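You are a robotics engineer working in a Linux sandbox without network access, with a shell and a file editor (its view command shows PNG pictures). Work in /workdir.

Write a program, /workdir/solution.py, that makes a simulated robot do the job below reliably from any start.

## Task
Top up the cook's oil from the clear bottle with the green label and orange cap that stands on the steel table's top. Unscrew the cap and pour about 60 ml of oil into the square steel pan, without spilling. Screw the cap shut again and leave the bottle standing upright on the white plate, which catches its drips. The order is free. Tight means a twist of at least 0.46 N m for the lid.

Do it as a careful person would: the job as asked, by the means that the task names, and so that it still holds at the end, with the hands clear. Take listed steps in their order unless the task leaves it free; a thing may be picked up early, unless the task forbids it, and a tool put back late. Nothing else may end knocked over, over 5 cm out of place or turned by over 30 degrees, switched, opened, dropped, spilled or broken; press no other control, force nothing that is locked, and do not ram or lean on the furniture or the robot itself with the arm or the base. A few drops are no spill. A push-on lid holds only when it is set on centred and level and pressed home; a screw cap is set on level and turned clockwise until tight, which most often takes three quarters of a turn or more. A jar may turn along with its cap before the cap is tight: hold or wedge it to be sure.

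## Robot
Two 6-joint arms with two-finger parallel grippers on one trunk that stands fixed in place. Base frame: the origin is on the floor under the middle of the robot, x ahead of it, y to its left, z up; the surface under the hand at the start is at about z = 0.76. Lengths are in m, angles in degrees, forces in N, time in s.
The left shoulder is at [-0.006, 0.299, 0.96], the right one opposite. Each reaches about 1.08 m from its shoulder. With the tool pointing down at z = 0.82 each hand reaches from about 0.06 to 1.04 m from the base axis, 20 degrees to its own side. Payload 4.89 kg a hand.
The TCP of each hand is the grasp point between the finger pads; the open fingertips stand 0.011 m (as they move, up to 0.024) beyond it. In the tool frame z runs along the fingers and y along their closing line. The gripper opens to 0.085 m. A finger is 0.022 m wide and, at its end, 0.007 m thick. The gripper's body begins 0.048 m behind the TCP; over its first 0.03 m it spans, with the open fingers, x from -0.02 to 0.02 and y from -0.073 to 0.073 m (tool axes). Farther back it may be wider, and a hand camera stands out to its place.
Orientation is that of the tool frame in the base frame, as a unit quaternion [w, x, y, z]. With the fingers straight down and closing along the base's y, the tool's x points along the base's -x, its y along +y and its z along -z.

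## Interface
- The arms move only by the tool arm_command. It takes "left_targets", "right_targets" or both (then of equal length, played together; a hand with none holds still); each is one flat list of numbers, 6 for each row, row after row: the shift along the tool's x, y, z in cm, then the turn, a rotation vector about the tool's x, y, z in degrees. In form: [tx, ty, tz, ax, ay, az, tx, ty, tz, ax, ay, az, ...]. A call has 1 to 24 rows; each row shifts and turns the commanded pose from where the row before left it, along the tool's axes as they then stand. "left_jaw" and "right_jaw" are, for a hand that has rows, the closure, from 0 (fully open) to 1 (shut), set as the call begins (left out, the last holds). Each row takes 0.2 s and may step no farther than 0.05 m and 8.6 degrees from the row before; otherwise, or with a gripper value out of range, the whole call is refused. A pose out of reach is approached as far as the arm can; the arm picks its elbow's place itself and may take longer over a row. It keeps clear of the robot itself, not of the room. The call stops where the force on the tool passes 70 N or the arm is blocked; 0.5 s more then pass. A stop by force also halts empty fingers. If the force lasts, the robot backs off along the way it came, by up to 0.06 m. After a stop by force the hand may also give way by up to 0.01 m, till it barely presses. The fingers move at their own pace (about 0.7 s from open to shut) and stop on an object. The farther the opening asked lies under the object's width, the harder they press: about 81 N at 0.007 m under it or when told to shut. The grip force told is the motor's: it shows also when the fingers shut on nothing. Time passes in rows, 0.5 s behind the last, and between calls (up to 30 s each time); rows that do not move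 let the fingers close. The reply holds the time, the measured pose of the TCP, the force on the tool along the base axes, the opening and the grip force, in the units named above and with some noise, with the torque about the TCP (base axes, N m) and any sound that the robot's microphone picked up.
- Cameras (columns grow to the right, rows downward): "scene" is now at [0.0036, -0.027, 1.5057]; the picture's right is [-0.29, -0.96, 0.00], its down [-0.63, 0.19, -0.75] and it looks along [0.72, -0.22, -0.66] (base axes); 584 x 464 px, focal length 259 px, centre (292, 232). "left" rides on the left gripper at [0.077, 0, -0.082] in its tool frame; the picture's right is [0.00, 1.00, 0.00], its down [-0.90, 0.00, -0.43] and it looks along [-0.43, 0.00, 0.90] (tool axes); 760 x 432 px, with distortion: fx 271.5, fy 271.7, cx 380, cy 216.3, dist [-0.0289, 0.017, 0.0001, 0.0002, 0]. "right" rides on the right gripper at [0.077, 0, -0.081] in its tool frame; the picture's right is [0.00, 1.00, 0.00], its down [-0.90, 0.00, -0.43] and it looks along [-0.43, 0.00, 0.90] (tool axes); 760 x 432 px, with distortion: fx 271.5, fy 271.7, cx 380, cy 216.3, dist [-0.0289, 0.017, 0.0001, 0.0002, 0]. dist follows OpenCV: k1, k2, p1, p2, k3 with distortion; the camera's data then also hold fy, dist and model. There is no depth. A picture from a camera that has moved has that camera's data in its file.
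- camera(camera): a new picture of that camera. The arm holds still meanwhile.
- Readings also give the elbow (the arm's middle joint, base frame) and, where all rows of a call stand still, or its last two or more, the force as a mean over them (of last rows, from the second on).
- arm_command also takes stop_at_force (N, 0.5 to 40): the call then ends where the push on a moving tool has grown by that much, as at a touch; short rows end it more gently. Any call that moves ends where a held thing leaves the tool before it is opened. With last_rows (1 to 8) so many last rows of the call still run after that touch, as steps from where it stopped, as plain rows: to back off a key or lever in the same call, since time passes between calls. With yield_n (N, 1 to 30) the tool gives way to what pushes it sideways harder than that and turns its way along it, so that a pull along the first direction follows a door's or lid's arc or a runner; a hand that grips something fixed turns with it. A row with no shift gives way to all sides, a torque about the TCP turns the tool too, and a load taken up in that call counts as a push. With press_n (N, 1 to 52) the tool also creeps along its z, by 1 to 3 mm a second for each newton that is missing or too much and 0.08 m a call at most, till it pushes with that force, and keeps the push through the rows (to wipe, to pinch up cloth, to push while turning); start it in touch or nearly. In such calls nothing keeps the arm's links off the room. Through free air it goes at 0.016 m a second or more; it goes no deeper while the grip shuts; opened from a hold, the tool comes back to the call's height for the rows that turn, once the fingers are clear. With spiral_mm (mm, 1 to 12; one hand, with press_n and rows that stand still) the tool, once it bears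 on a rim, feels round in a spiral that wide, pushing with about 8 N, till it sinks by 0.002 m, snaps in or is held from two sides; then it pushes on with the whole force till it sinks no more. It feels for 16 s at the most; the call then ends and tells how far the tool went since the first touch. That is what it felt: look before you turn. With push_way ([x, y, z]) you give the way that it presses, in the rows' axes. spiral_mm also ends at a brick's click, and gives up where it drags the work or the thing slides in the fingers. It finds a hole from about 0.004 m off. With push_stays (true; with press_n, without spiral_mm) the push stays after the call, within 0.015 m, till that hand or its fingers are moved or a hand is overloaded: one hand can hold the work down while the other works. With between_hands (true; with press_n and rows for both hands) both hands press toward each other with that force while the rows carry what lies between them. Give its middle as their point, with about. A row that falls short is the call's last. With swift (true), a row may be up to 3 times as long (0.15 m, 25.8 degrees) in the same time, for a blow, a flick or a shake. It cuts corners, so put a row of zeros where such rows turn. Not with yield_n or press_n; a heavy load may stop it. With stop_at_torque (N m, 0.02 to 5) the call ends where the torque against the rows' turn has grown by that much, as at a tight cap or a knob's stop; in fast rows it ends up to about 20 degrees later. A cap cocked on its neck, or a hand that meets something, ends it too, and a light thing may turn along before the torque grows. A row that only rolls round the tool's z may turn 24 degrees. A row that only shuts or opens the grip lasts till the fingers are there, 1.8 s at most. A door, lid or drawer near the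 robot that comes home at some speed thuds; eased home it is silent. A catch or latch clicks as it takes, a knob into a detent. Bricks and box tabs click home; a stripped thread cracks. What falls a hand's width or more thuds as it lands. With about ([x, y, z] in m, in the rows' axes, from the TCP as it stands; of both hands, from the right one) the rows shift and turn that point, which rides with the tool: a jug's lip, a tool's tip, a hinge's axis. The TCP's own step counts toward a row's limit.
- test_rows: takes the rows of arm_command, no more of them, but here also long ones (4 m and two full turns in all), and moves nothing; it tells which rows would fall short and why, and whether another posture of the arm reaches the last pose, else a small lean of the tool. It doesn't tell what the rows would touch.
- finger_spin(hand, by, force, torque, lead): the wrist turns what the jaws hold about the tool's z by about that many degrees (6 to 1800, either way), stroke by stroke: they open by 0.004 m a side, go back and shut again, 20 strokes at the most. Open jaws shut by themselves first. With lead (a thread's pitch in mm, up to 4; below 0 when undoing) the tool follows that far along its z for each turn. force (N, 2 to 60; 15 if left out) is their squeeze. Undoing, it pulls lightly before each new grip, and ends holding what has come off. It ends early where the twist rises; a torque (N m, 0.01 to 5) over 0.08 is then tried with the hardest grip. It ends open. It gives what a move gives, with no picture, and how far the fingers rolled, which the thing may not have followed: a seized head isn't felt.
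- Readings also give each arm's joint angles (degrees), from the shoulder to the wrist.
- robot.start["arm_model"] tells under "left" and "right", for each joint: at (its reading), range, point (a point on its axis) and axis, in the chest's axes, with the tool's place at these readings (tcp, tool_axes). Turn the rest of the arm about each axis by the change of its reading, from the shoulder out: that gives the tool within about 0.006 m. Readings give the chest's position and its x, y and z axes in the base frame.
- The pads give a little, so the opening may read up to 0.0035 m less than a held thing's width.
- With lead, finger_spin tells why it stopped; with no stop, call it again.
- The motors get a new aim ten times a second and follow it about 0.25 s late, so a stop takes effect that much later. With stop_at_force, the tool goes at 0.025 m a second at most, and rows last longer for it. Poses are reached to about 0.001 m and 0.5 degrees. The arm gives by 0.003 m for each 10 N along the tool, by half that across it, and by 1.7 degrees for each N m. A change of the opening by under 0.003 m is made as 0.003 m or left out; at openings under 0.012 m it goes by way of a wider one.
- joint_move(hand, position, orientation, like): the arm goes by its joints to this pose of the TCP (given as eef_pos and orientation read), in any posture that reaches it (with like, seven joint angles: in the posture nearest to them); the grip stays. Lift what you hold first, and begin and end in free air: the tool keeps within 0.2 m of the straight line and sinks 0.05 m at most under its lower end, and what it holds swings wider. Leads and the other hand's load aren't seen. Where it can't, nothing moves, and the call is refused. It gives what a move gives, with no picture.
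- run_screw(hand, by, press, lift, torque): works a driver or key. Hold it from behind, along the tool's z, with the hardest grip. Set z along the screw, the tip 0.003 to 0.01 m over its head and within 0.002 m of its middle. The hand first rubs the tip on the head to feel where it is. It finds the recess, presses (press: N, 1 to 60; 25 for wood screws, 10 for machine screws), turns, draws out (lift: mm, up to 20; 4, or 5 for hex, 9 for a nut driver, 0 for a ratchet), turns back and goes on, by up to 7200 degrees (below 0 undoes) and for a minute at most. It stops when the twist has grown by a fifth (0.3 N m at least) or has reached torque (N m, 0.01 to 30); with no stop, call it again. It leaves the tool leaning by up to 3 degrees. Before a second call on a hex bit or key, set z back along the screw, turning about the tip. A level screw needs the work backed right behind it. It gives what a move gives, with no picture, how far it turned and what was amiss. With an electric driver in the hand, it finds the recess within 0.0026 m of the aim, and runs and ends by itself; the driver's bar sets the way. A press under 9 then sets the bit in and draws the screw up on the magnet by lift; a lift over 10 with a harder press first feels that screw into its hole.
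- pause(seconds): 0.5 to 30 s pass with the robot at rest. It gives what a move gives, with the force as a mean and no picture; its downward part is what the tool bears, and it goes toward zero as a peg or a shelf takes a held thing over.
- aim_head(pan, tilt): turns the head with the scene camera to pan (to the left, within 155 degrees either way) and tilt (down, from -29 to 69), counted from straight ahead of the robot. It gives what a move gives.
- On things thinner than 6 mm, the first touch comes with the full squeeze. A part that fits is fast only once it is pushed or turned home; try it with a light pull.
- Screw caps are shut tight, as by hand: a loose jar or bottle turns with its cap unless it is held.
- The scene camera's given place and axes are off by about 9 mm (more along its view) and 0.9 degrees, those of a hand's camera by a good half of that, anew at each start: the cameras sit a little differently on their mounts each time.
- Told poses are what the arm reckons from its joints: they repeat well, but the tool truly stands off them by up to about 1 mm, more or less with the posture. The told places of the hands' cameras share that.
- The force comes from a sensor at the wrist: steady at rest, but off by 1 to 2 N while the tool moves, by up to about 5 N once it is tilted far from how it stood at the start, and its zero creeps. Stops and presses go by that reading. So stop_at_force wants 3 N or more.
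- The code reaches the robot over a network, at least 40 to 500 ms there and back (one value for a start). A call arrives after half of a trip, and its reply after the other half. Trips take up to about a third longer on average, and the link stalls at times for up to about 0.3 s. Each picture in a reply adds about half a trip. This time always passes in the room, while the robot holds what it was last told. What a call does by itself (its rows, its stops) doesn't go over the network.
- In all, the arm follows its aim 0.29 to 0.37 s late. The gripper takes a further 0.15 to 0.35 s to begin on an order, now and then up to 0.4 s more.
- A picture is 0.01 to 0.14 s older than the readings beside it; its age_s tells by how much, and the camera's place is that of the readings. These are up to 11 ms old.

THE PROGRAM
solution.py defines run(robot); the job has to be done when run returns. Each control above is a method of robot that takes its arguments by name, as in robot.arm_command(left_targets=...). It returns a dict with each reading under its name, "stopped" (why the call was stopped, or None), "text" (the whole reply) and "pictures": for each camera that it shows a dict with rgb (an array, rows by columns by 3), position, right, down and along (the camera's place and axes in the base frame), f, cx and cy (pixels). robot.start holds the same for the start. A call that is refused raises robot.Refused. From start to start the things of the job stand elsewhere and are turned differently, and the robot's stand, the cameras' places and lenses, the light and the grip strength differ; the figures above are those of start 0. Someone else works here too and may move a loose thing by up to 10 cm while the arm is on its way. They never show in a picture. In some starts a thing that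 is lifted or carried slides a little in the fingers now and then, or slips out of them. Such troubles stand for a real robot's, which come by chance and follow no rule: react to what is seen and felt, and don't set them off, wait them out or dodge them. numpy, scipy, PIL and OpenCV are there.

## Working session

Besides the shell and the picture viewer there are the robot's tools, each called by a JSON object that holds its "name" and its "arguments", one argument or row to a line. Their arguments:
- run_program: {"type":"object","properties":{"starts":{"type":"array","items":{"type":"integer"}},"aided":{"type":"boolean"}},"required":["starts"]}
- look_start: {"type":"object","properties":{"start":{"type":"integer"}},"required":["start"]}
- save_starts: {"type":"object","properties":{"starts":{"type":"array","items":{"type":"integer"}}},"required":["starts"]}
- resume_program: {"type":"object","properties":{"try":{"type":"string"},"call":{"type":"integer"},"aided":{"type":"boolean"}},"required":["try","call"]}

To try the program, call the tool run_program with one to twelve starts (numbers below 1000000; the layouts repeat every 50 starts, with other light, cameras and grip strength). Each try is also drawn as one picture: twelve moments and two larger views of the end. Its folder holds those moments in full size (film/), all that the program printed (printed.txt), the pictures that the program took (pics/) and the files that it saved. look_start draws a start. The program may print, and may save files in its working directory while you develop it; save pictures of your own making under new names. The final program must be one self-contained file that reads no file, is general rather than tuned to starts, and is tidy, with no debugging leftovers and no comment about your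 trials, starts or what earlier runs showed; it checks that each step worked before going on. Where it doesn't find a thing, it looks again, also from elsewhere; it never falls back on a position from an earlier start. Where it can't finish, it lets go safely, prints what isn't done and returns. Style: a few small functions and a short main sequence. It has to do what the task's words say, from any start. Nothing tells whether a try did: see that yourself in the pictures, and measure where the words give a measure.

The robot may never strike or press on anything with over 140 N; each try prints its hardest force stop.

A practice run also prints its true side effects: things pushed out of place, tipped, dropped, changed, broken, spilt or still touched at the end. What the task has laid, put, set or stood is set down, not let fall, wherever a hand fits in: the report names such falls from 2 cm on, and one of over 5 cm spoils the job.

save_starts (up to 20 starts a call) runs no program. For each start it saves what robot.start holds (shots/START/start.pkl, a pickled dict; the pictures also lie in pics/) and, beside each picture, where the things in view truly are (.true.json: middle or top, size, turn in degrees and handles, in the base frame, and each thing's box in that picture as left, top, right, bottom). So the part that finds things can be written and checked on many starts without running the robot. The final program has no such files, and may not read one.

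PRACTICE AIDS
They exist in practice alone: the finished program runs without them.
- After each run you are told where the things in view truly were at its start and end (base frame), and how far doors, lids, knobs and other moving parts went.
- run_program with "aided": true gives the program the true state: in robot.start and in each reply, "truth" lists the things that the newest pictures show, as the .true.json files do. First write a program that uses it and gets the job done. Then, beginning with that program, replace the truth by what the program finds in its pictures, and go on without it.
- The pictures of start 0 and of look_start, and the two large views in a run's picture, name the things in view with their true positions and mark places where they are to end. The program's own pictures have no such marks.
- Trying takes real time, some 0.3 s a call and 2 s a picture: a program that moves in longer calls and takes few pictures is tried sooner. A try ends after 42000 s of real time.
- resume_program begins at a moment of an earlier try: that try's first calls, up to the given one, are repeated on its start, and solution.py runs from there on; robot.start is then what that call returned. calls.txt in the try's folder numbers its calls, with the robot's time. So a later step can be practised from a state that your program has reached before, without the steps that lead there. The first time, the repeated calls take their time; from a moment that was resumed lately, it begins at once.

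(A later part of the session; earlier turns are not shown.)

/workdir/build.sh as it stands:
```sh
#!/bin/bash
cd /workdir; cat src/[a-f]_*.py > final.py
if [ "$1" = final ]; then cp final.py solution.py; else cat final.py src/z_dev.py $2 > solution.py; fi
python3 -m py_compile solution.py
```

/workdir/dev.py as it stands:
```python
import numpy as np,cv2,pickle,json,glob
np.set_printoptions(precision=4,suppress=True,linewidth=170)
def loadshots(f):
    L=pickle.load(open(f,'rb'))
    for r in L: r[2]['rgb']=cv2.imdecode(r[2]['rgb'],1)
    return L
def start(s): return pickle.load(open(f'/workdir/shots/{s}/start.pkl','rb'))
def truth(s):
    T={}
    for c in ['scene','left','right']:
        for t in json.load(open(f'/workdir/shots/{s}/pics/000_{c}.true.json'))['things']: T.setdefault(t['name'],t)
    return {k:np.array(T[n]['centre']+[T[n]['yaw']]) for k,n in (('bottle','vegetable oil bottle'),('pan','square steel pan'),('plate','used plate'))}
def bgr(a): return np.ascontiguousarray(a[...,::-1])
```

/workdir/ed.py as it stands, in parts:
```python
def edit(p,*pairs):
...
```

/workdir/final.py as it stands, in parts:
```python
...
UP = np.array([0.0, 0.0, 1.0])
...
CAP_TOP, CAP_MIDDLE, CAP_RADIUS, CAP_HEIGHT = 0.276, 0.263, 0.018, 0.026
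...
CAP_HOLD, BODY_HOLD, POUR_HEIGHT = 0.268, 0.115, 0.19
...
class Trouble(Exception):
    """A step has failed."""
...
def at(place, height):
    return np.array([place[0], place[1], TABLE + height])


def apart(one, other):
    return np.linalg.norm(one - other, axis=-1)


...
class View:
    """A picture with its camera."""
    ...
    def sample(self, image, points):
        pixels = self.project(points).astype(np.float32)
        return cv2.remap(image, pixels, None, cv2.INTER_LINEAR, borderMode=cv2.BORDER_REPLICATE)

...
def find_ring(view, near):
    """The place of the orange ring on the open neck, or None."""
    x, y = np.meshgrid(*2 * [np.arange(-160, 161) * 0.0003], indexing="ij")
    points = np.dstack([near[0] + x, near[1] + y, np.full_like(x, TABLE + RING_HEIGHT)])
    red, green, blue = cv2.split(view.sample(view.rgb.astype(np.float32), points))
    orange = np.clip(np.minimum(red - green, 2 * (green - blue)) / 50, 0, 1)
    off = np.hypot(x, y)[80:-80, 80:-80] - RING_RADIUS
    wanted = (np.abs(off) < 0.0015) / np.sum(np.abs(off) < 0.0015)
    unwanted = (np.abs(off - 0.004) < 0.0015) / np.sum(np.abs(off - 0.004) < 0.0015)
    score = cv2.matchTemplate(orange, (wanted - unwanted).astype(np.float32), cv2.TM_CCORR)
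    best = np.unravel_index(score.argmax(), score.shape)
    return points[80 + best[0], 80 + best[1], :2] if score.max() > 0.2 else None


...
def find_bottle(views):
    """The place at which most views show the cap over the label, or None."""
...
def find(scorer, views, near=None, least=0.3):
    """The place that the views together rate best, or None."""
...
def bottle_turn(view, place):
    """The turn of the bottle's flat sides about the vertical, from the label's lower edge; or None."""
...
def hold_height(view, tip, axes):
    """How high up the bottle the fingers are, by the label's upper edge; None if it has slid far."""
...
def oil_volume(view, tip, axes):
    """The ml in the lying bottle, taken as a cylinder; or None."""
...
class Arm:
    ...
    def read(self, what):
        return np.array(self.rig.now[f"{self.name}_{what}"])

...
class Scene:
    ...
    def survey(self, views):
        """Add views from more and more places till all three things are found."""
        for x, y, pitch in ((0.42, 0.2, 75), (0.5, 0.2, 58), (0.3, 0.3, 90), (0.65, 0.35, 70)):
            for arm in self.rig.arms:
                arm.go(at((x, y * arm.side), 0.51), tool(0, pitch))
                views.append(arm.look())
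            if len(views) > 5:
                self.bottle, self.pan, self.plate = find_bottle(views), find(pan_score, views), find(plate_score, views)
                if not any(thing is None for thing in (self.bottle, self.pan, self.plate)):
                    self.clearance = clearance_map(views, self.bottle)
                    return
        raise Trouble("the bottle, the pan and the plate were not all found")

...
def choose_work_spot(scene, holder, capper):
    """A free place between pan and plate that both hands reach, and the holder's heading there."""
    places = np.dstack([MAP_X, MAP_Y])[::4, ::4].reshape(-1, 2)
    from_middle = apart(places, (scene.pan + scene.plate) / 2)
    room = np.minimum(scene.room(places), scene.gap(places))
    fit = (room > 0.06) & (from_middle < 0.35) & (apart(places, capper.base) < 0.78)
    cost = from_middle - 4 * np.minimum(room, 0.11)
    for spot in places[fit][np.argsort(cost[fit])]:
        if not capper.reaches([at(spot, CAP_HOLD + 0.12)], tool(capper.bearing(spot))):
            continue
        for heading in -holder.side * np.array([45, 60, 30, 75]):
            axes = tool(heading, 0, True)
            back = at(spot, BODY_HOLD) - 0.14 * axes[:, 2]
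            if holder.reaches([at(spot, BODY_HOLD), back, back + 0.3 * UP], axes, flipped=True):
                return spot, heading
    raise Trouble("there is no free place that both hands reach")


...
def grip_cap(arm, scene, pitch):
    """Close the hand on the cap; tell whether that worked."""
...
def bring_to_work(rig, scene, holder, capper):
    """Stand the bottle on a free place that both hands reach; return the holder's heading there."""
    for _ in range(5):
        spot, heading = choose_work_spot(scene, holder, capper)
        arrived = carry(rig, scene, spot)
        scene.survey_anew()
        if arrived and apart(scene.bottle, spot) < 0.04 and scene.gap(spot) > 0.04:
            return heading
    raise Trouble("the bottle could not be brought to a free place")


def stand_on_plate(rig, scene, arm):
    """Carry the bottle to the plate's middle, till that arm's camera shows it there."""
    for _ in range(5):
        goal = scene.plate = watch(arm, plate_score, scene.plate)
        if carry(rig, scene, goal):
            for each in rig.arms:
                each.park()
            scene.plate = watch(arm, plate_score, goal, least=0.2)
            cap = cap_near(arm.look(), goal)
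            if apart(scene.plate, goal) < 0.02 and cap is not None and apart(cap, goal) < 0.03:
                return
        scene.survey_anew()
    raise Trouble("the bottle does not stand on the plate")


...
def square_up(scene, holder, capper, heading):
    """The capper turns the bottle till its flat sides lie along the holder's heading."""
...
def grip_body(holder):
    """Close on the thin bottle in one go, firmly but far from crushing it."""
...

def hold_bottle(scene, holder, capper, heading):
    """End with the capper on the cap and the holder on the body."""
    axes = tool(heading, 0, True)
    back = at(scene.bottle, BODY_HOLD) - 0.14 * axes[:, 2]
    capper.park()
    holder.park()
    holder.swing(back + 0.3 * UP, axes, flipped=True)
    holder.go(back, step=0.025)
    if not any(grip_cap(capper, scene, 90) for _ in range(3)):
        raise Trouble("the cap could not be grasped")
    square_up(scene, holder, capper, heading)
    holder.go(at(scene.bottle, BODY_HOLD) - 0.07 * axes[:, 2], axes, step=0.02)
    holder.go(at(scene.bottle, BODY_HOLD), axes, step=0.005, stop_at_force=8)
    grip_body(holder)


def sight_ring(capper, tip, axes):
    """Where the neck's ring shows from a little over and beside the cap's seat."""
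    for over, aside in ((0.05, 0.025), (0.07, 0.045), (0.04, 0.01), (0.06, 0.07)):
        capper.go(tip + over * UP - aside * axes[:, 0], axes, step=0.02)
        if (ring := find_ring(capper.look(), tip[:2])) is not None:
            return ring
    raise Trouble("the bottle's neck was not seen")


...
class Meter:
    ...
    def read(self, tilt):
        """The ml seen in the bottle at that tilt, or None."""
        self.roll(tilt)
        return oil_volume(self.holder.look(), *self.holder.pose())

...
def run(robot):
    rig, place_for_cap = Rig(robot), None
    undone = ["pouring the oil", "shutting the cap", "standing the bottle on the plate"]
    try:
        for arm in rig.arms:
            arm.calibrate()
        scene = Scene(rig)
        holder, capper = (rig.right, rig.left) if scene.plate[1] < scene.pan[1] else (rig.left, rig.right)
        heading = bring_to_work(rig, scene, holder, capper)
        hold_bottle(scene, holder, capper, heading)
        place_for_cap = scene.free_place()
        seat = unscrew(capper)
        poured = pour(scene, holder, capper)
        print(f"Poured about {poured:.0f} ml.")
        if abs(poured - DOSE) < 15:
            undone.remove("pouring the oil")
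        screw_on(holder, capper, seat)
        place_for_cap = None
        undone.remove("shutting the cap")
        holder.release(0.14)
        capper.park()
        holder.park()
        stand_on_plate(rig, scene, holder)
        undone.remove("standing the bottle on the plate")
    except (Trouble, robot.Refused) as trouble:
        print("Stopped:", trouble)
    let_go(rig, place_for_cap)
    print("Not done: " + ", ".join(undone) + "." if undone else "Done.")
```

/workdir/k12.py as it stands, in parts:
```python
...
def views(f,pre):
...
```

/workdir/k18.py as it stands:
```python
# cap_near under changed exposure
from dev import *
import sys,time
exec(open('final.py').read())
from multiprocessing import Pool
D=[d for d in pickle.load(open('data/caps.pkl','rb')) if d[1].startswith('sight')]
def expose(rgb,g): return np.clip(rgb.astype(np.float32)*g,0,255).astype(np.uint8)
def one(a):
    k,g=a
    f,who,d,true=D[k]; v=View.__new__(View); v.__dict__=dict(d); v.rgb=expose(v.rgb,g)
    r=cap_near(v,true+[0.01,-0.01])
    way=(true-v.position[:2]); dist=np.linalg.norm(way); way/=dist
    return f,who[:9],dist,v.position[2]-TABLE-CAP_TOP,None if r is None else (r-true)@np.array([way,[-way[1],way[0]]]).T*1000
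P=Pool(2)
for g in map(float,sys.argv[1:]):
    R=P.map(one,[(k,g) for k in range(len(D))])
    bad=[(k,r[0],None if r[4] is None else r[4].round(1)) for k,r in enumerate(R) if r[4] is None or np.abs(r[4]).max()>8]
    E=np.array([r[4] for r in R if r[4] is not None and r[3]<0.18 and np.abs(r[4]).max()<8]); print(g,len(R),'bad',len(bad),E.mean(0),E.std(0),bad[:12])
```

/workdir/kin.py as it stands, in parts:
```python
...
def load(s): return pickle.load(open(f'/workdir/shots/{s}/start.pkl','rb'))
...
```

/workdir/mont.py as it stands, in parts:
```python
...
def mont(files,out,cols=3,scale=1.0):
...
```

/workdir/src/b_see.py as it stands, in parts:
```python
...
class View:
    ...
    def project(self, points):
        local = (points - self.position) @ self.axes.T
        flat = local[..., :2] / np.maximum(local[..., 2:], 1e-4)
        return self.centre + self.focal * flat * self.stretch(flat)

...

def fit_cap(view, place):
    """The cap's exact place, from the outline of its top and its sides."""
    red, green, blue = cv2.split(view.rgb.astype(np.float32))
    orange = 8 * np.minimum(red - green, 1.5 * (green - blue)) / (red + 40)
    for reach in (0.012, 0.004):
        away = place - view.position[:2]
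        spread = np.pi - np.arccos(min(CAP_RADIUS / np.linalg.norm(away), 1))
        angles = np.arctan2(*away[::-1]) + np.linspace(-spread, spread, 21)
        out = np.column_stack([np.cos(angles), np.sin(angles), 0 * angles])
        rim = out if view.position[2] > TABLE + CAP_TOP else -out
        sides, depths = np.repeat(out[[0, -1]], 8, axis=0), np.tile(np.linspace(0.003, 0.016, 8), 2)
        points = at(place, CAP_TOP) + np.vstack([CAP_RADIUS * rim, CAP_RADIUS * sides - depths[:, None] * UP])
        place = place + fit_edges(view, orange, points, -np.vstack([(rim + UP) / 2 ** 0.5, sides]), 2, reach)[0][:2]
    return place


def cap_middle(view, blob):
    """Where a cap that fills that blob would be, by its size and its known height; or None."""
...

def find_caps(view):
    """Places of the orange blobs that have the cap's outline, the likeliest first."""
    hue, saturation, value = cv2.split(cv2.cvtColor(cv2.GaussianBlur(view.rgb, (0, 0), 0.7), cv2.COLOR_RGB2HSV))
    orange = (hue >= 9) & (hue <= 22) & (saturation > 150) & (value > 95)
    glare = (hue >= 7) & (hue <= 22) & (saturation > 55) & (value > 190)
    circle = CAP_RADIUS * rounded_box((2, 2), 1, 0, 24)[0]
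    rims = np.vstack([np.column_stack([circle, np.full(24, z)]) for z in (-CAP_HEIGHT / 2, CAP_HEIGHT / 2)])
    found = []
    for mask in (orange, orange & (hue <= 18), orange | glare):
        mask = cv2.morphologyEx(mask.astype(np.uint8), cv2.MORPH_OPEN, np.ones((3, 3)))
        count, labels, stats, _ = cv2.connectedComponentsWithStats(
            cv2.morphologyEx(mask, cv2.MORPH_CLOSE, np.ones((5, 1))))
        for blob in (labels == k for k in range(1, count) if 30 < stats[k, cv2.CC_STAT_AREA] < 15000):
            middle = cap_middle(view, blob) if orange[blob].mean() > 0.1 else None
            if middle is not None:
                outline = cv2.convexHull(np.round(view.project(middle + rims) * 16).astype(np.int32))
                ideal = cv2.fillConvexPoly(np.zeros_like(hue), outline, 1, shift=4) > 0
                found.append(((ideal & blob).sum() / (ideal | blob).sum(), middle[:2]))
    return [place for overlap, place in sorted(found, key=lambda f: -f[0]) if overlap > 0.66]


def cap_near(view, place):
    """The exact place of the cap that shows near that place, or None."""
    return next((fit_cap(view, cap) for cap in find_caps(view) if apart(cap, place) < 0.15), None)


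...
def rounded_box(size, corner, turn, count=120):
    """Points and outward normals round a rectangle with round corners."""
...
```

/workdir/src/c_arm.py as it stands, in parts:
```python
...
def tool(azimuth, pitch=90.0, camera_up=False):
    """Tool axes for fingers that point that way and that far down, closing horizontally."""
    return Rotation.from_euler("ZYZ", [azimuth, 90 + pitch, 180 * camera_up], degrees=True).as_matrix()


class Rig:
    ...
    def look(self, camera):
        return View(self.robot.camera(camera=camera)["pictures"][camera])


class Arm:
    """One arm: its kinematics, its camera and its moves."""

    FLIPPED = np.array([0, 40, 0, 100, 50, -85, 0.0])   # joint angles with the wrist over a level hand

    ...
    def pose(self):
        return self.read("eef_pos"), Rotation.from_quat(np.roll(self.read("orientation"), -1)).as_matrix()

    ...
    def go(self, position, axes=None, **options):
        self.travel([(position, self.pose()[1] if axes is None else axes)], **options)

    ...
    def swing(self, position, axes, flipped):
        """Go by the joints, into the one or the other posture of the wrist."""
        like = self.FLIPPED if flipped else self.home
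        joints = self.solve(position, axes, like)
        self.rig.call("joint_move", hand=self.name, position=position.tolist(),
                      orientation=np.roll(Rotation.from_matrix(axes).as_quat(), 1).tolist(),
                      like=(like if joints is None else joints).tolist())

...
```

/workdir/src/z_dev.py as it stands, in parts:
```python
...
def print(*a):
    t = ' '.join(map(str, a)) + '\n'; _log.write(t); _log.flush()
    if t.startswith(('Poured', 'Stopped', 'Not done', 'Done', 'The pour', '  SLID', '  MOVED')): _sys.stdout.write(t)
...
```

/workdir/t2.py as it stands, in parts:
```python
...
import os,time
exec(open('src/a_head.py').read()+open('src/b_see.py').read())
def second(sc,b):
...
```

View /workdir/v/m.png

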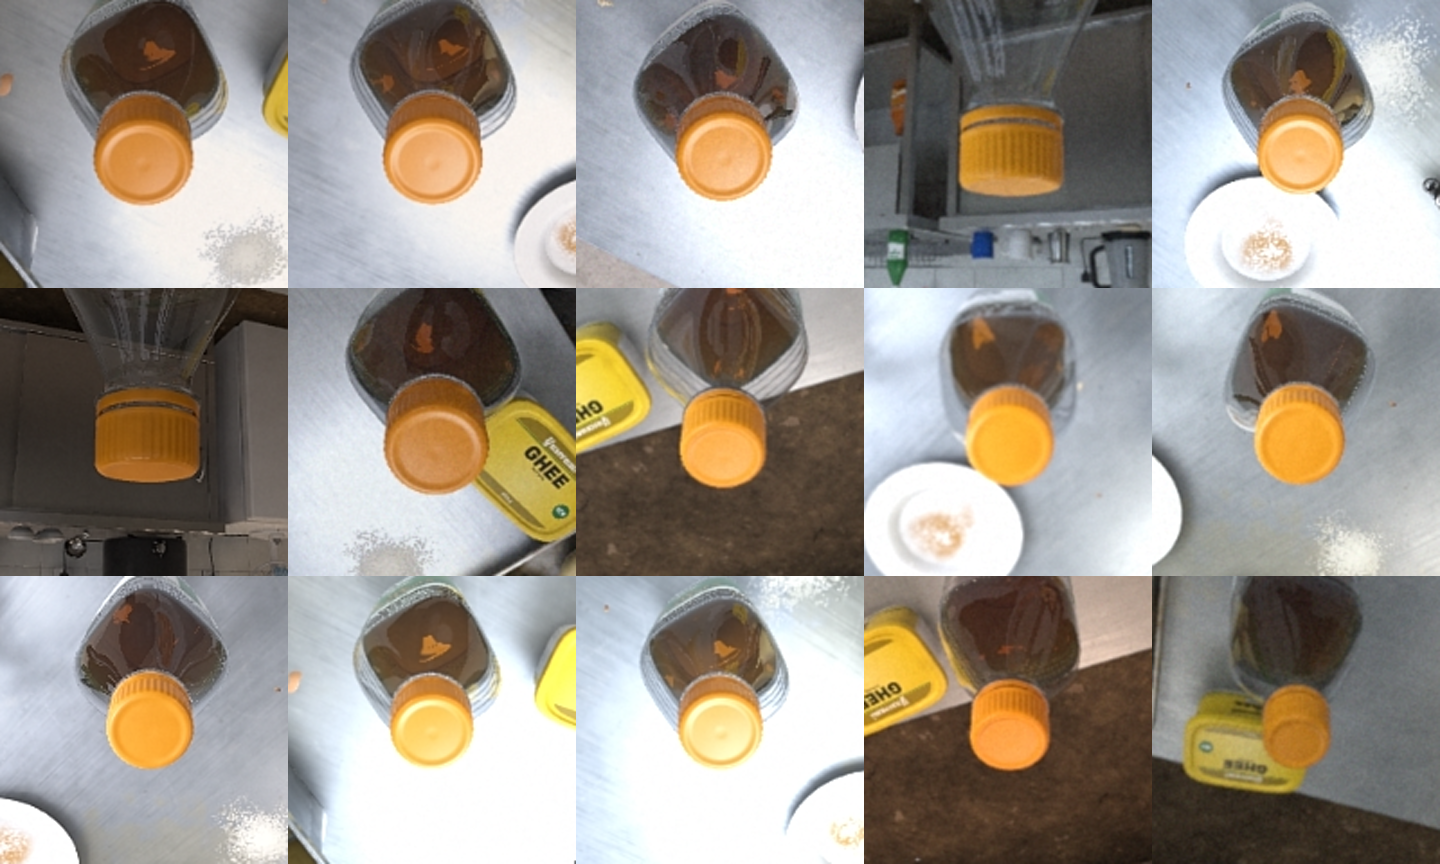

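```bash
cd /workdir && cat > k20.py <<'E'
# build survey sets
from k12 import *
import glob,pickle
out=[]
for f in sorted(glob.glob("data/r1[23489]/*.pkl")+glob.glob("data/r2*/*.pkl")):
    f=f[5:-4]
    try:
        L=loadshots(f'data/{f}.pkl'); V={id(x[2]['rgb']):v for v,t,a,x in []}
        cal={x[5]:v for v,t,a,x in views(f,'survey')}
    except Exception as e: print(f,e); continue
    group=[];last=None
    for x in L+[('end',)]:
        if x[0].startswith('survey'):
            T=[q for q in x[3] if q['name']=='vegetable oil bottle']
            if T: true=np.array(T[0]['centre'][:2])
            group.append((cal[x[5]] if x[1]!='scene' else View(x[2])).__dict__)
        elif group:
            out.append((f,group[:7],true)); group=[]
pickle.dump(out,open('data/surveys.pkl','wb')); print(len(out),[len(g[1]) for g in out])
E
python k20.py
cat > k21.py <<'E'
from dev import *
import sys,time
exec(open('final.py').read())
from multiprocessing import Pool
D=pickle.load(open('data/surveys.pkl','rb'))
def expose(rgb,g): return np.clip(rgb.astype(np.float32)*g,0,255).astype(np.uint8)
def one(a):
    k,g=a
    f,G,true=D[k]; V=[]
    for d in G:
        v=View.__new__(View); v.__dict__=dict(d); v.rgb=expose(v.rgb,g); V.append(v)
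    r=find_bottle(V)
    return f,None if r is None else apart(r,true)*1000
P=Pool(2)
for g in map(float,sys.argv[1:]):
    t=time.time();R=P.map(one,[(k,g) for k in range(len(D))])
    bad=[(k,r) for k,r in enumerate(R) if r[1] is None or r[1]>25]
    E=np.array([r[1] for r in R if r[1] is not None and r[1]<25]); print(g,len(R),'bad',len(bad),E.mean(),np.percentile(E,90),bad[:12],time.time()-t)
E
python k21.py 1 1.2 0.75
```

```text
r12/11 'left'
r12/12 'left'
r12/13 'left'
r12/2 'left'
r12/4 'left'
r12/6 'left'
r12/7 'left'
r12/9 'left'
66 [4, 7, 4, 7, 4, 7, 4, 7, 4, 7, 4, 7, 6, 7, 4, 7, 4, 7, 4, 7, 4, 7, 4, 7, 4, 7, 4, 7, 4, 7, 4, 7, 4, 4, 7, 4, 7, 4, 7, 4, 7, 4, 7, 6, 7, 4, 7, 4, 7, 4, 7, 4, 7, 4, 7, 7, 7, 7, 4, 7, 4, 7, 4, 7, 4, 7]
1.0 66 bad 2 7.28202322812697 14.5618252300383 [(12, ('r14/58', None)), (43, ('r19/58', None))] 11.09455919265747
1.2 66 bad 6 5.882152489217737 11.487190757738594 [(12, ('r14/58', None)), (53, ('r20/55', None)), (54, ('r20/55', None)), (55, ('r20/55', None)), (56, ('r20/55', None)), (57, ('r20/55', None))] 10.0659019947052
0.75 66 bad 7 9.34206473937063 18.37092455223417 [(5, ('r13/5', None)), (12, ('r14/58', None)), (13, ('r14/58', None)), (22, ('r14/68', None)), (43, ('r19/58', None)), (57, ('r20/55', None)), (58, ('r20/68', None))] 8.499588251113892
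```

```bash
cd /workdir && cat ed.py && cat > p1.py <<'E'
from ed import edit
edit('src/b_see.py',
('''def fit_cap(view, place):
    """The cap's exact place, from the outline of its top and its sides."""
    red, green, blue = cv2.split(view.rgb.astype(np.float32))
''','''def unclipped(rgb):
    """Red, green and blue; an overexposed red is restored to that of an orange thing."""
    red, green, blue = cv2.split(rgb.astype(np.float32))
    return red + np.clip((red - 240) / 10, 0, 1) * np.maximum(1.7 * green - 0.7 * blue - red, 0), green, blue


def fit_cap(view, place):
    """The cap's exact place, from the outline of its top and its sides."""
    red, green, blue = unclipped(view.rgb)
'''),
(('def find_caps(view):','def cap_near(view, place):'),'''def orange_blobs(view):
    """The patches that are orange by stricter and by laxer standards."""
    rgb = cv2.GaussianBlur(view.rgb, (0, 0), 0.7)
    for (red, green, blue), least in itertools.product((cv2.split(rgb.astype(np.float32)), unclipped(rgb)), (55, 75, 100)):
        yellowness = (green - blue) / np.maximum(red - blue, 1)
        for most in (0.63, 0.75):
            mask = (red - blue > least) & (yellowness > 0.28) & (yellowness < most)
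            mask = cv2.morphologyEx(mask.astype(np.uint8), cv2.MORPH_OPEN, np.ones((3, 3)))
            count, labels, stats, _ = cv2.connectedComponentsWithStats(
                cv2.morphologyEx(mask, cv2.MORPH_CLOSE, np.ones((5, 1))))
            yield from (labels == k for k in range(1, count) if 30 < stats[k, cv2.CC_STAT_AREA] < 15000)


def find_caps(view):
    """Places of the orange blobs that have the cap's outline, the likeliest first."""
    circle = CAP_RADIUS * rounded_box((2, 2), 1, 0, 24)[0]
    rims = np.vstack([np.column_stack([circle, np.full(24, z)]) for z in (-CAP_HEIGHT / 2, CAP_HEIGHT / 2)])
    found = []
    for blob in orange_blobs(view):
        if (middle := cap_middle(view, blob)) is not None:
            outline = cv2.convexHull(np.round(view.project(middle + rims) * 16).astype(np.int32))
            ideal = cv2.fillConvexPoly(np.zeros(blob.shape, np.uint8), outline, 1, shift=4) > 0
            found.append(((ideal & blob).sum() / (ideal | blob).sum(), middle[:2]))
    return [place for overlap, place in sorted(found, key=lambda f: -f[0]) if overlap > 0.66]


'''))
E
python p1.py && ./build.sh dev && sed -n 60,110p src/b_see.py && python k18.py 1 1.2 0.75 && python k21.py 1 1.2 0.75
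```

```text
def edit(p,*pairs):
    s=open(p).read()
    for a,b in pairs:
        if isinstance(a,tuple):
            i=s.index(a[0]); j=s.index(a[1],i) if a[1] else len(s); s=s[:i]+b+s[j:]
        else:
            assert s.count(a)==1,(p,a,s.count(a)); s=s.replace(a,b)
    open(p,'w').write(s)


def fit_pads(views, tip, axes, opening):
    """How far the finger pads show off their true place in the last of these hand views, and the fit's score."""
    gray = 2 * np.mean([np.log(view.rgb.mean(axis=2, dtype=np.float32) + 10) for view in views], axis=0)
    points = np.vstack([np.linspace(one, other, count) for one, other, _, count in PAD_EDGES]) + [0, opening / 2, 0]
    ways = np.vstack([count * [way] for _, _, way, count in PAD_EDGES])
    points, ways = (np.vstack([part, part * [1, -1, 1]]) @ axes.T for part in (points, ways))
    return fit_edges(views[-1], gray, tip + points, ways, 3, 0.02)


def unclipped(rgb):
    """Red, green and blue; an overexposed red is restored to that of an orange thing."""
    red, green, blue = cv2.split(rgb.astype(np.float32))
    return red + np.clip((red - 240) / 10, 0, 1) * np.maximum(1.7 * green - 0.7 * blue - red, 0), green, blue


def fit_cap(view, place):
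    """The cap's exact place, from the outline of its top and its sides."""
    red, green, blue = unclipped(view.rgb)
    orange = 8 * np.minimum(red - green, 1.5 * (green - blue)) / (red + 40)
    for reach in (0.012, 0.004):
        away = place - view.position[:2]
        spread = np.pi - np.arccos(min(CAP_RADIUS / np.linalg.norm(away), 1))
        angles = np.arctan2(*away[::-1]) + np.linspace(-spread, spread, 21)
        out = np.column_stack([np.cos(angles), np.sin(angles), 0 * angles])
        rim = out if view.position[2] > TABLE + CAP_TOP else -out
        sides, depths = np.repeat(out[[0, -1]], 8, axis=0), np.tile(np.linspace(0.003, 0.016, 8), 2)
        points = at(place, CAP_TOP) + np.vstack([CAP_RADIUS * rim, CAP_RADIUS * sides - depths[:, None] * UP])
        place = place + fit_edges(view, orange, points, -np.vstack([(rim + UP) / 2 ** 0.5, sides]), 2, reach)[0][:2]
    return place


def cap_middle(view, blob):
    """Where a cap that fills that blob would be, by its size and its known height; or None."""
    rays = view.rays(np.argwhere(blob)[:, ::-1])
    angles = (rays @ view.axes[2]) ** 3 / view.focal.prod()
    ray = angles @ rays / np.linalg.norm(angles @ rays)
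    area = np.pi * CAP_RADIUS ** 2 * abs(ray[2]) + 2 * CAP_RADIUS * CAP_HEIGHT * np.hypot(*ray[:2])
    by_size = np.sqrt(area / angles.sum())
    size_error = by_size * (0.025 + 0.5 / np.sqrt(len(rays)))
    miss = TABLE + CAP_MIDDLE - view.position[2] - by_size * ray[2]
    spread = (size_error * ray[2]) ** 2 + (0.004 + 0.008 * by_size) ** 2
    if miss ** 2 > 9 * spread:
        return None
    return view.position + ray * (by_size + miss * ray[2] * size_error ** 2 / spread)


def orange_blobs(view):
    """The patches that are orange by stricter and by laxer standards."""
    rgb = cv2.GaussianBlur(view.rgb, (0, 0), 0.7)
1.0 183 bad 1 [-0.166   0.1729] [1.7543 0.8181] [(43, 'r14/64', array([11.4,  1.4]))]
1.2 183 bad 2 [-0.1466  0.1561] [1.7687 0.8352] [(43, 'r14/64', array([10. ,  1.1])), (158, 'r20/55', None)]
0.75 183 bad 4 [-0.1995  0.1748] [1.6956 0.8064] [(43, 'r14/64', array([11.9,  1.5])), (156, 'r20/55', None), (157, 'r20/55', None), (158, 'r20/55', None)]
1.0 66 bad 0 5.5022347460133725 11.56546071921236 [] 33.45444917678833
1.2 66 bad 0 5.969683626157182 12.524112993977017 [] 42.08437538146973
0.75 66 bad 1 6.06005137218174 11.95363249739979 [(12, ('r14/58', None))] 23.19035267829895
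```

```bash
cd /workdir && cat > k22.py <<'E'
from k12 import *
import glob,sys,collections
from multiprocessing import Pool
def expose(v,g):
    w=View.__new__(View); w.__dict__=dict(v.__dict__); w.rgb=np.clip(v.rgb.astype(np.float32)*g,0,255).astype(np.uint8); return w
G=(1,0.8,1.25)
KIND=sys.argv[1:]
def job(f):
    out=[]; nread=0; npan=0
    for v,t,a,x in views(f,''):
        T={q['name']:np.array(q['centre'][:2]) for q in x[3]}
        w=x[0]; fn=None
        if w.startswith('sight_ring') and 'ring' in KIND: kind,fn,tol='ring',lambda v:find_ring(v,T.get('vegetable oil bottle',t[:2]+0.02*a[:2,0])),0.001
        elif w.startswith('square_up') and 'turn' in KIND and 'vegetable oil bottle' in T: kind,fn,tol='turn',lambda v:(lambda r:None if r is None else np.exp(4j*np.radians(r))*14.3)(bottle_turn(v,T['vegetable oil bottle'])),2
        elif w.startswith('read<measure') and f>='r19' and 'oil' in KIND:
            nread+=1
            if nread%4==0: kind,fn,tol='oil',lambda v:oil_volume(v,t,a),4
        elif w.startswith('serve') and f>='r19' and 'hold' in KIND: kind,fn,tol='hold',lambda v:hold_height(v,t,a),0.001
        elif (w.startswith('pan_stays') or w.startswith('watch<pour')) and 'pan' in KIND and 'square steel pan' in T:
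            npan+=1
            if npan in (1,4,6): kind,fn,tol='pan',lambda v:find(pan_score,[v],T['square steel pan']),0.009
        elif w.startswith('watch<stand') and 'plate' in KIND and 'used plate' in T: kind,fn,tol='plate',lambda v:find(plate_score,[v],T['used plate'],0.25),0.009
        if fn:
            R=[fn(expose(v,g)) for g in G]
            out.append((kind,f,x[5],['none' if r is None else 'ok' if R[0] is None or np.max(np.abs(r-R[0]))<tol else 'off %.4f'%np.max(np.abs(r-R[0])) for r in R]))
    return out
F=[f[5:-4] for f in sorted(glob.glob("data/r1[3489]/*.pkl")+glob.glob("data/r2*/*.pkl"))]
R=sum(Pool(2).map(job,F),[])
for kind in KIND:
    K=[r for r in R if r[0]==kind]; print(kind,len(K),[sum(r[3][i]!='ok' for r in K) for i in range(3)])
    for r in K:
        if set(r[3])!={'ok'}: print('   ',r[1:])
E
time python k22.py ring turn oil hold pan plate
```

```text
ring 77 [4, 4, 3]
    ('r18/75', 194, ['none', 'none', 'none'])
    ('r18/75', 196, ['none', 'none', 'ok'])
    ('r18/75', 198, ['none', 'none', 'none'])
    ('r18/75', 200, ['none', 'none', 'none'])
turn 62 [0, 1, 0]
    ('r14/53', 67, ['ok', 'off 3.6190', 'ok'])
oil 88 [0, 0, 0]
hold 28 [1, 1, 1]
    ('r19/74', 75, ['none', 'none', 'none'])
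pan 74 [0, 0, 0]
plate 58 [0, 2, 2]
    ('r13/5', 185, ['ok', 'ok', 'none'])
    ('r13/5', 187, ['ok', 'ok', 'none'])
    ('r18/70', 230, ['ok', 'none', 'ok'])
    ('r19/75', 259, ['ok', 'none', 'ok'])
real	1m18.561s
user	2m1.837s
sys	0m2.626s
```

```bash
cd /workdir && cat > k17.py <<'E'
from k12 import *
V=views('r18/75','sight_ring')
for v,t,a,x in V: print(x[5],t,[(q['name'],q['centre'],q.get('tilt')) for q in x[3] if 'bottle' in q['name']])
ims=[bgr(v.rgb) for v,*_ in V[:4]]
ims+=[bgr(v.rgb) for v,t,a,x in views('r13/5','watch<stand')[:1]]+[bgr(v.rgb) for v,t,a,x in views('r18/70','watch<stand') if x[5]==230]
mont(ims,'v/m.png',2,1)
E
python k17.py; grep -n "#19[0-9]\|#18[89]" data/r18/75.txt | cut -c1-200
```

```text
66 [ 0.6546 -0.0283  1.0939] [('vegetable oil bottle', [0.667, -0.05, 0.897], 0)]
194 [ 0.6568 -0.0318  1.0918] [('vegetable oil bottle', [0.665, -0.052, 0.97], 11)]
196 [ 0.6445 -0.0108  1.1149] [('vegetable oil bottle', [0.665, -0.052, 0.97], 11)]
198 [ 0.6615 -0.0392  1.0897] [('vegetable oil bottle', [0.667, -0.055, 0.967], 12)]
200 [0.6316 0.0079 1.099 ] [('vegetable oil bottle', [0.666, -0.052, 0.97], 11)]
281:  #188 cam right read<measure<dose [83] tle[0.74, -0.178, 0.953] 31.0 76 pan[0.89, 0.126, 0.81] -124.0 0 ate[0.778, -0.316, 0.77] 112.0 0 lid[0.722, 0.181, 1.172] -115.0 20
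284:  #189 227.9 arm r serve<serve<pour [0.7638, -0.223, 0.9491] F [0.2, -0.1, -7.5] w 0.0713 30.3  
285:  #190 233.0 arm r serve<serve<pour [0.6647, -0.0522, 0.9661] F [0.3, -0.2, -7.8] w 0.0713 30.5  
286:  #191 234.2 arm r set_down<serve<serve [0.6649, -0.0522, 0.9645] F [0.7, -0.3, -7.9] w 0.0713 29.9 stopped in row 3 (right hand): the force on the tool changed by as much as was asked; the comman
289:  #192 238.6 arm l screw_on<run [0.6657, -0.0467, 1.1163] F [-7.4, 12.6, 3.0] w 0.0363 57.5  
290:  #193 239.8 arm l sight_ring<screw_on<run [0.6568, -0.0318, 1.0918] F [0.9, 0.2, -0.4] w 0.0363 57.5  
291:  #194 cam left sight_ring<screw_on<run [84] tle[0.665, -0.052, 0.97] 51.0 11 pan[0.89, 0.126, 0.81] -124.0 0 ate[0.778, -0.316, 0.77] 112.0 0 lid[0.656, -0.032, 1.083] 26.0 1
294:  #195 241.2 arm l sight_ring<screw_on<run [0.6445, -0.0108, 1.1149] F [1.0, -0.4, -0.6] w 0.0363 57.5  
295:  #196 cam left sight_ring<screw_on<run [85] tle[0.665, -0.052, 0.97] 51.0 11 pan[0.89, 0.126, 0.81] -124.0 0 ate[0.778, -0.316, 0.77] 112.0 0 lid[0.644, -0.011, 1.106] 26.0 0
297:  #197 242.9 arm l sight_ring<screw_on<run [0.6615, -0.0392, 1.0897] F [-5.4, 8.0, 10.5] w 0.0363 57.3  
298:  #198 cam left sight_ring<screw_on<run [86] tle[0.667, -0.055, 0.967] 51.0 12 pan[0.89, 0.126, 0.81] -124.0 0 ate[0.778, -0.316, 0.77] 112.0 0 lid[0.661, -0.04, 1.081] 26.0 0
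300:  #199 244.6 arm l sight_ring<screw_on<run [0.6316, 0.0079, 1.099] F [0.7, -1.1, -1.8] w 0.0363 56.9  
```

View /workdir/v/m.png

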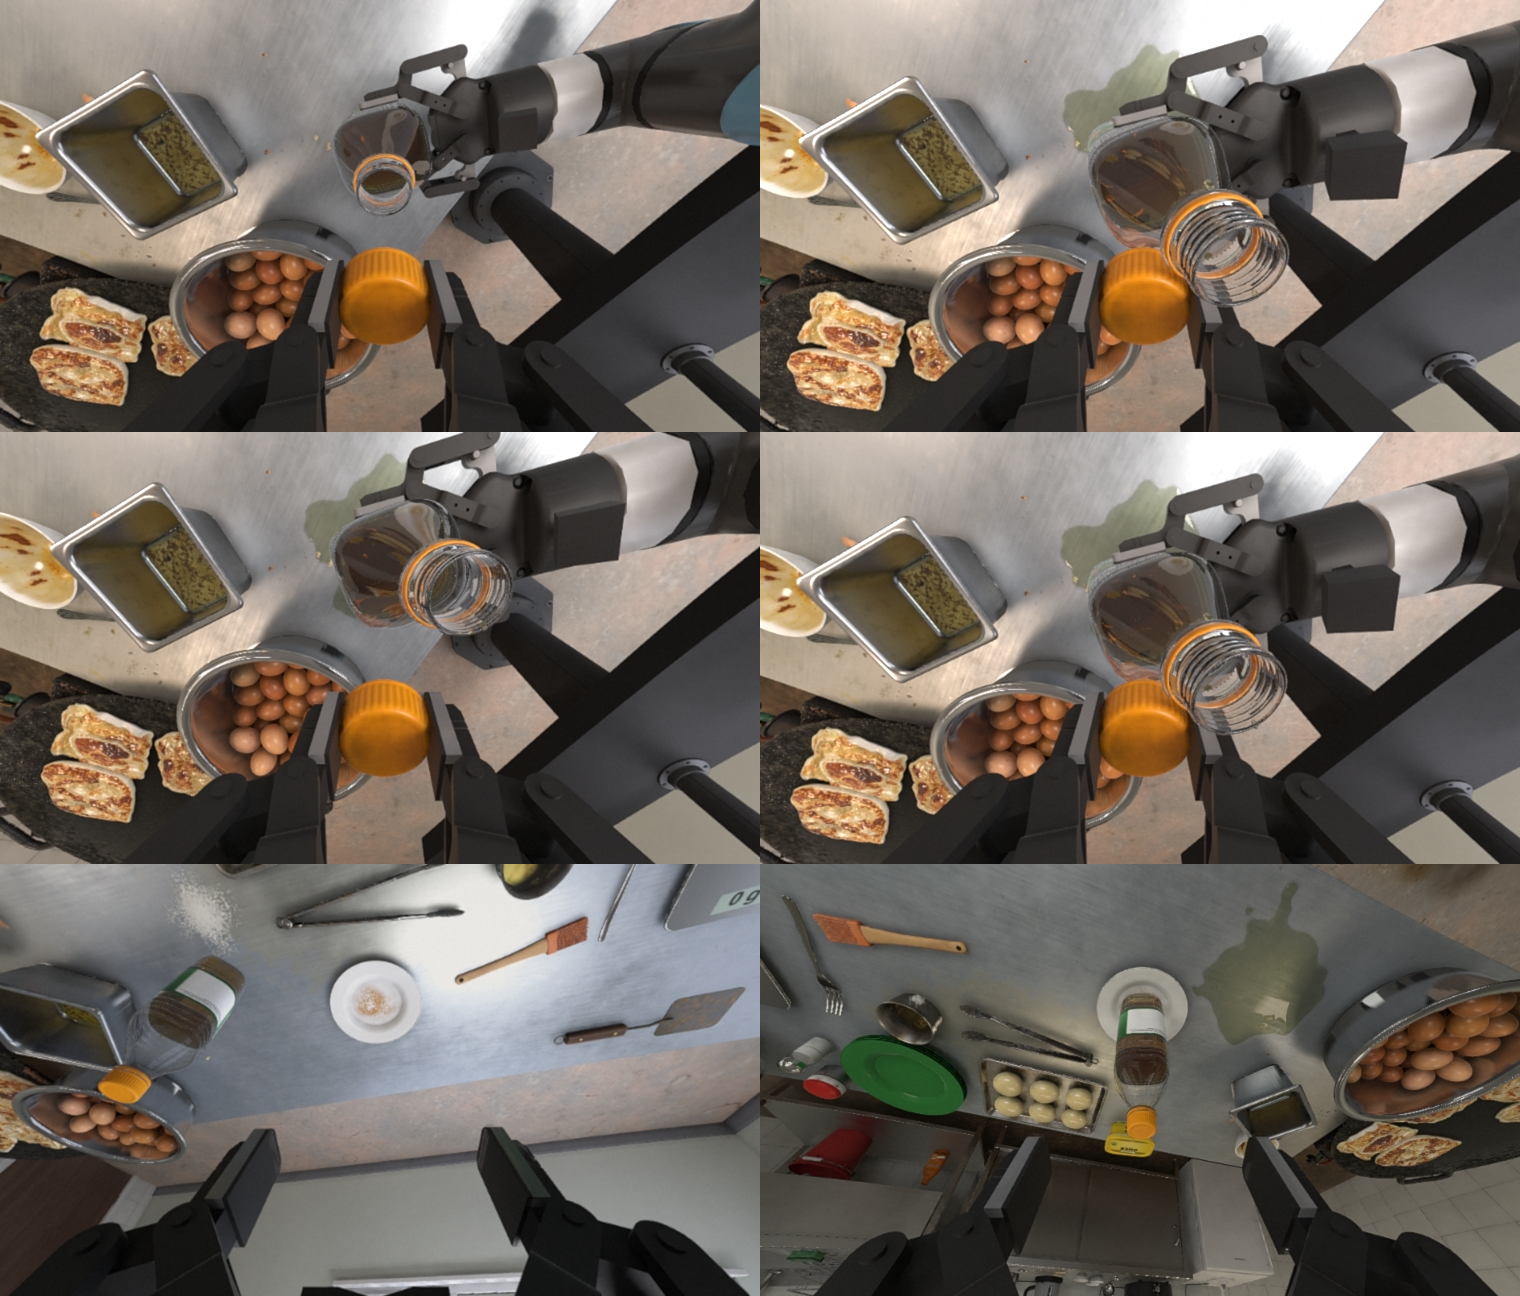

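```bash
cd /workdir && cat > p2.py <<'E'
from ed import edit
edit('src/b_see.py',
('''    red, green, blue = cv2.split(view.sample(view.rgb.astype(np.float32), points))
    orange = np.clip(''','''    red, green, blue = unclipped(view.sample(view.rgb.astype(np.float32), points))
    orange = np.clip('''),
('''    for (red, green, blue), least in itertools.product((cv2.split(rgb.astype(np.float32)), unclipped(rgb)), (55, 75, 100)):
        yellowness = (green - blue) / np.maximum(red - blue, 1)
        for most in (0.63, 0.75):
''','''    for red, green, blue in (cv2.split(rgb.astype(np.float32)), unclipped(rgb)):
        yellowness = (green - blue) / np.maximum(red - blue, 1)
        for least, most in itertools.product((55, 75, 100), (0.63, 0.75)):
'''))
edit('src/c_arm.py',
('''        return View(self.robot.camera(camera=camera)["pictures"][camera])
''','''        return View(self.robot.camera(camera=camera)["pictures"][camera])

    def park(self):
        """Both hands out of the way, the upper one first."""
        for arm in sorted(self.arms, key=lambda arm: -arm.pose()[0][2]):
            arm.park()
'''))
edit('src/d_job.py',
('''        for arm in self.rig.arms:
            arm.park()
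        self.survey([''','''        self.rig.park()
        self.survey(['''),
('''            for each in rig.arms:
                each.park()
''','''            rig.park()
'''),
('''    """Stand the bottle on a free place that both hands reach; return the holder's heading there."""''','''    """Stand the bottle on a free place that both hands reach; return it and the holder's heading there."""'''),
('''            return heading
''','''            return spot, heading
'''),
(('def hold_bottle(','def sight_ring('),'''def meet_at_bottle(rig, scene, holder, capper):
    """At a free place, bring the holder near the body and close the capper on the cap; return the holder's heading."""
    spot = None
    for _ in range(5):
        if spot is None or apart(scene.bottle, spot) > 0.04:
            spot, heading = bring_to_work(rig, scene, holder, capper)
        axes = tool(heading, 0, True)
        back = at(scene.bottle, BODY_HOLD) - 0.14 * axes[:, 2]
        rig.park()
        holder.swing(back + 0.3 * UP, axes, flipped=True)
        holder.go(back, step=0.025)
        if grip_cap(capper, scene, 90):
            return heading
        rig.park()
    raise Trouble("the cap could not be grasped")


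def hold_bottle(rig, scene, holder, capper):
    """End with the capper on the cap and the holder on the body's flat sides."""
    heading = meet_at_bottle(rig, scene, holder, capper)
    square_up(scene, holder, capper, heading)
    axes = tool(heading, 0, True)
    holder.go(at(scene.bottle, BODY_HOLD) - 0.07 * axes[:, 2], axes, step=0.02)
    holder.go(at(scene.bottle, BODY_HOLD), axes, step=0.005, stop_at_force=8)
    grip_body(holder)


'''))
edit('src/f_main.py',
('''        heading = bring_to_work(rig, scene, holder, capper)
        hold_bottle(scene, holder, capper, heading)
''','''        hold_bottle(rig, scene, holder, capper)
'''),
('''        capper.park()
        holder.park()
''','''        rig.park()
'''))
E
python p2.py && ./build.sh dev && python k22.py ring && python k18.py 1 && awk 'length>120' final.py
```

```text
ring 77 [4, 4, 3]
    ('r18/75', 194, ['none', 'none', 'none'])
    ('r18/75', 196, ['none', 'none', 'ok'])
    ('r18/75', 198, ['none', 'none', 'none'])
    ('r18/75', 200, ['none', 'none', 'none'])
1.0 183 bad 1 [-0.166   0.1729] [1.7543 0.8181] [(43, 'r14/64', array([11.4,  1.4]))]
```

{"name": "run_program", "arguments": {
  "starts": [55,108,118,113],
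  "aided": true
}}

```text
start 55: the program ran to its end; ended at 387 s after 220 calls; force stops 0; side effects: none; picture: runs/021_start55/film.png
truly, at the start (base frame, m): vegetable oil bottle middle [0.456, -0.199, 0.896], turned -32.0 degrees; square steel pan middle [0.71, -0.276, 0.81], turned 56.0 degrees; used plate middle [0.831, 0.243, 0.77], turned 19.0 degrees; lid middle [0.456, -0.199, 1.027], turned -32.0 degrees; small white bowl middle [0.54, -0.369, 0.791], turned 90.0 degrees; lid middle [0.425, -0.025, 0.818], turned 98.0 degrees; steel spoon middle [0.605, -0.438, 0.767], turned 27.0 degrees; eggshell chip middle [0.57, -0.284, 0.762], turned 90.0 degrees; tub of ghee middle [0.425, -0.025, 0.79], turned 98.0 degrees; dough ball middle [0.445, 0.142, 0.781]
truly, at the end (base frame, m): vegetable oil bottle middle [0.833, 0.241, 0.903], turned -30.0 degrees; square steel pan middle [0.71, -0.276, 0.81], turned 56.0 degrees; used plate middle [0.831, 0.243, 0.77], turned 19.0 degrees; lid middle [0.833, 0.241, 1.034], turned -12.0 degrees
Poured about 59 ml.
Done.

start 108: the program ran to its end; ended at 395 s after 248 calls; force stops 0; side effects: none; picture: runs/021_start108/film.png
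truly, at the start (base frame, m): vegetable oil bottle middle [0.267, -0.137, 0.896], turned 91.0 degrees; square steel pan middle [0.56, -0.226, 0.81], turned 56.0 degrees; used plate middle [0.645, 0.185, 0.77], turned -84.0 degrees; lid middle [0.267, -0.137, 1.027], turned 91.0 degrees; lid middle [0.275, 0.025, 0.818], turned 98.0 degrees; dough ball middle [0.379, 0.195, 0.781]; tub of ghee middle [0.275, 0.025, 0.79], turned 98.0 degrees; dough ball middle [0.295, 0.191, 0.781]; dough ball middle [0.376, 0.28, 0.781]
truly, at the end (base frame, m): vegetable oil bottle middle [0.645, 0.185, 0.903], turned 146.0 degrees; square steel pan middle [0.56, -0.226, 0.81], turned 56.0 degrees; used plate middle [0.645, 0.185, 0.77], turned -84.0 degrees; lid middle [0.645, 0.185, 1.034], turned -177.0 degrees
  SLID left vegetable oil bottle [0.0223 0.     0.003 ] [ 0.0188 -0.0004  0.0027]
Poured about 63 ml.
Done.

start 118: the program ran to its end; ended at 305 s after 218 calls; force stops 0; side effects: none; picture: runs/021_start118/film.png
truly, at the start (base frame, m): vegetable oil bottle middle [0.345, -0.088, 0.896], turned 139.0 degrees; square steel pan middle [0.61, -0.176, 0.81], turned 56.0 degrees; used plate middle [0.73, 0.162, 0.77], turned 179.0 degrees; lid middle [0.345, -0.088, 1.027], turned 139.0 degrees; lid middle [0.325, 0.075, 0.818], turned 98.0 degrees; tub of ghee middle [0.325, 0.075, 0.79], turned 98.0 degrees; dough ball middle [0.429, 0.245, 0.781]
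truly, at the end (base frame, m): vegetable oil bottle middle [0.732, 0.161, 0.903], turned 144.0 degrees; square steel pan middle [0.61, -0.176, 0.81], turned 56.0 degrees; used plate middle [0.73, 0.162, 0.77], turned 179.0 degrees; lid middle [0.732, 0.161, 1.034], turned -146.0 degrees
  SLID left vegetable oil bottle [ 0.0228 -0.0001  0.0027] [ 0.0173 -0.0002  0.0003]
Poured about 62 ml.
Done.

start 113: the program ran to its end; ended at 345 s after 213 calls; force stops 0; side effects: none; picture: runs/021_start113/film.png
truly, at the start (base frame, m): vegetable oil bottle middle [0.855, 0.166, 0.896], turned -99.0 degrees; square steel pan middle [0.59, 0.276, 0.81], turned -124.0 degrees; used plate middle [0.466, -0.259, 0.77], turned 159.0 degrees; egg middle [0.254, 0.362, 0.856], turned 1.0 degrees
truly, at the end (base frame, m): vegetable oil bottle middle [0.466, -0.257, 0.903], turned -147.0 degrees; square steel pan middle [0.59, 0.276, 0.81], turned -124.0 degrees; used plate middle [0.466, -0.259, 0.77], turned 159.0 degrees; lid middle [0.466, -0.257, 1.034], turned -130.0 degrees
  SLID left lid [ 0.0004 -0.0001  0.0088] [-0.0007 -0.0001  0.0054]
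Poured about 58 ml.
Done.
```

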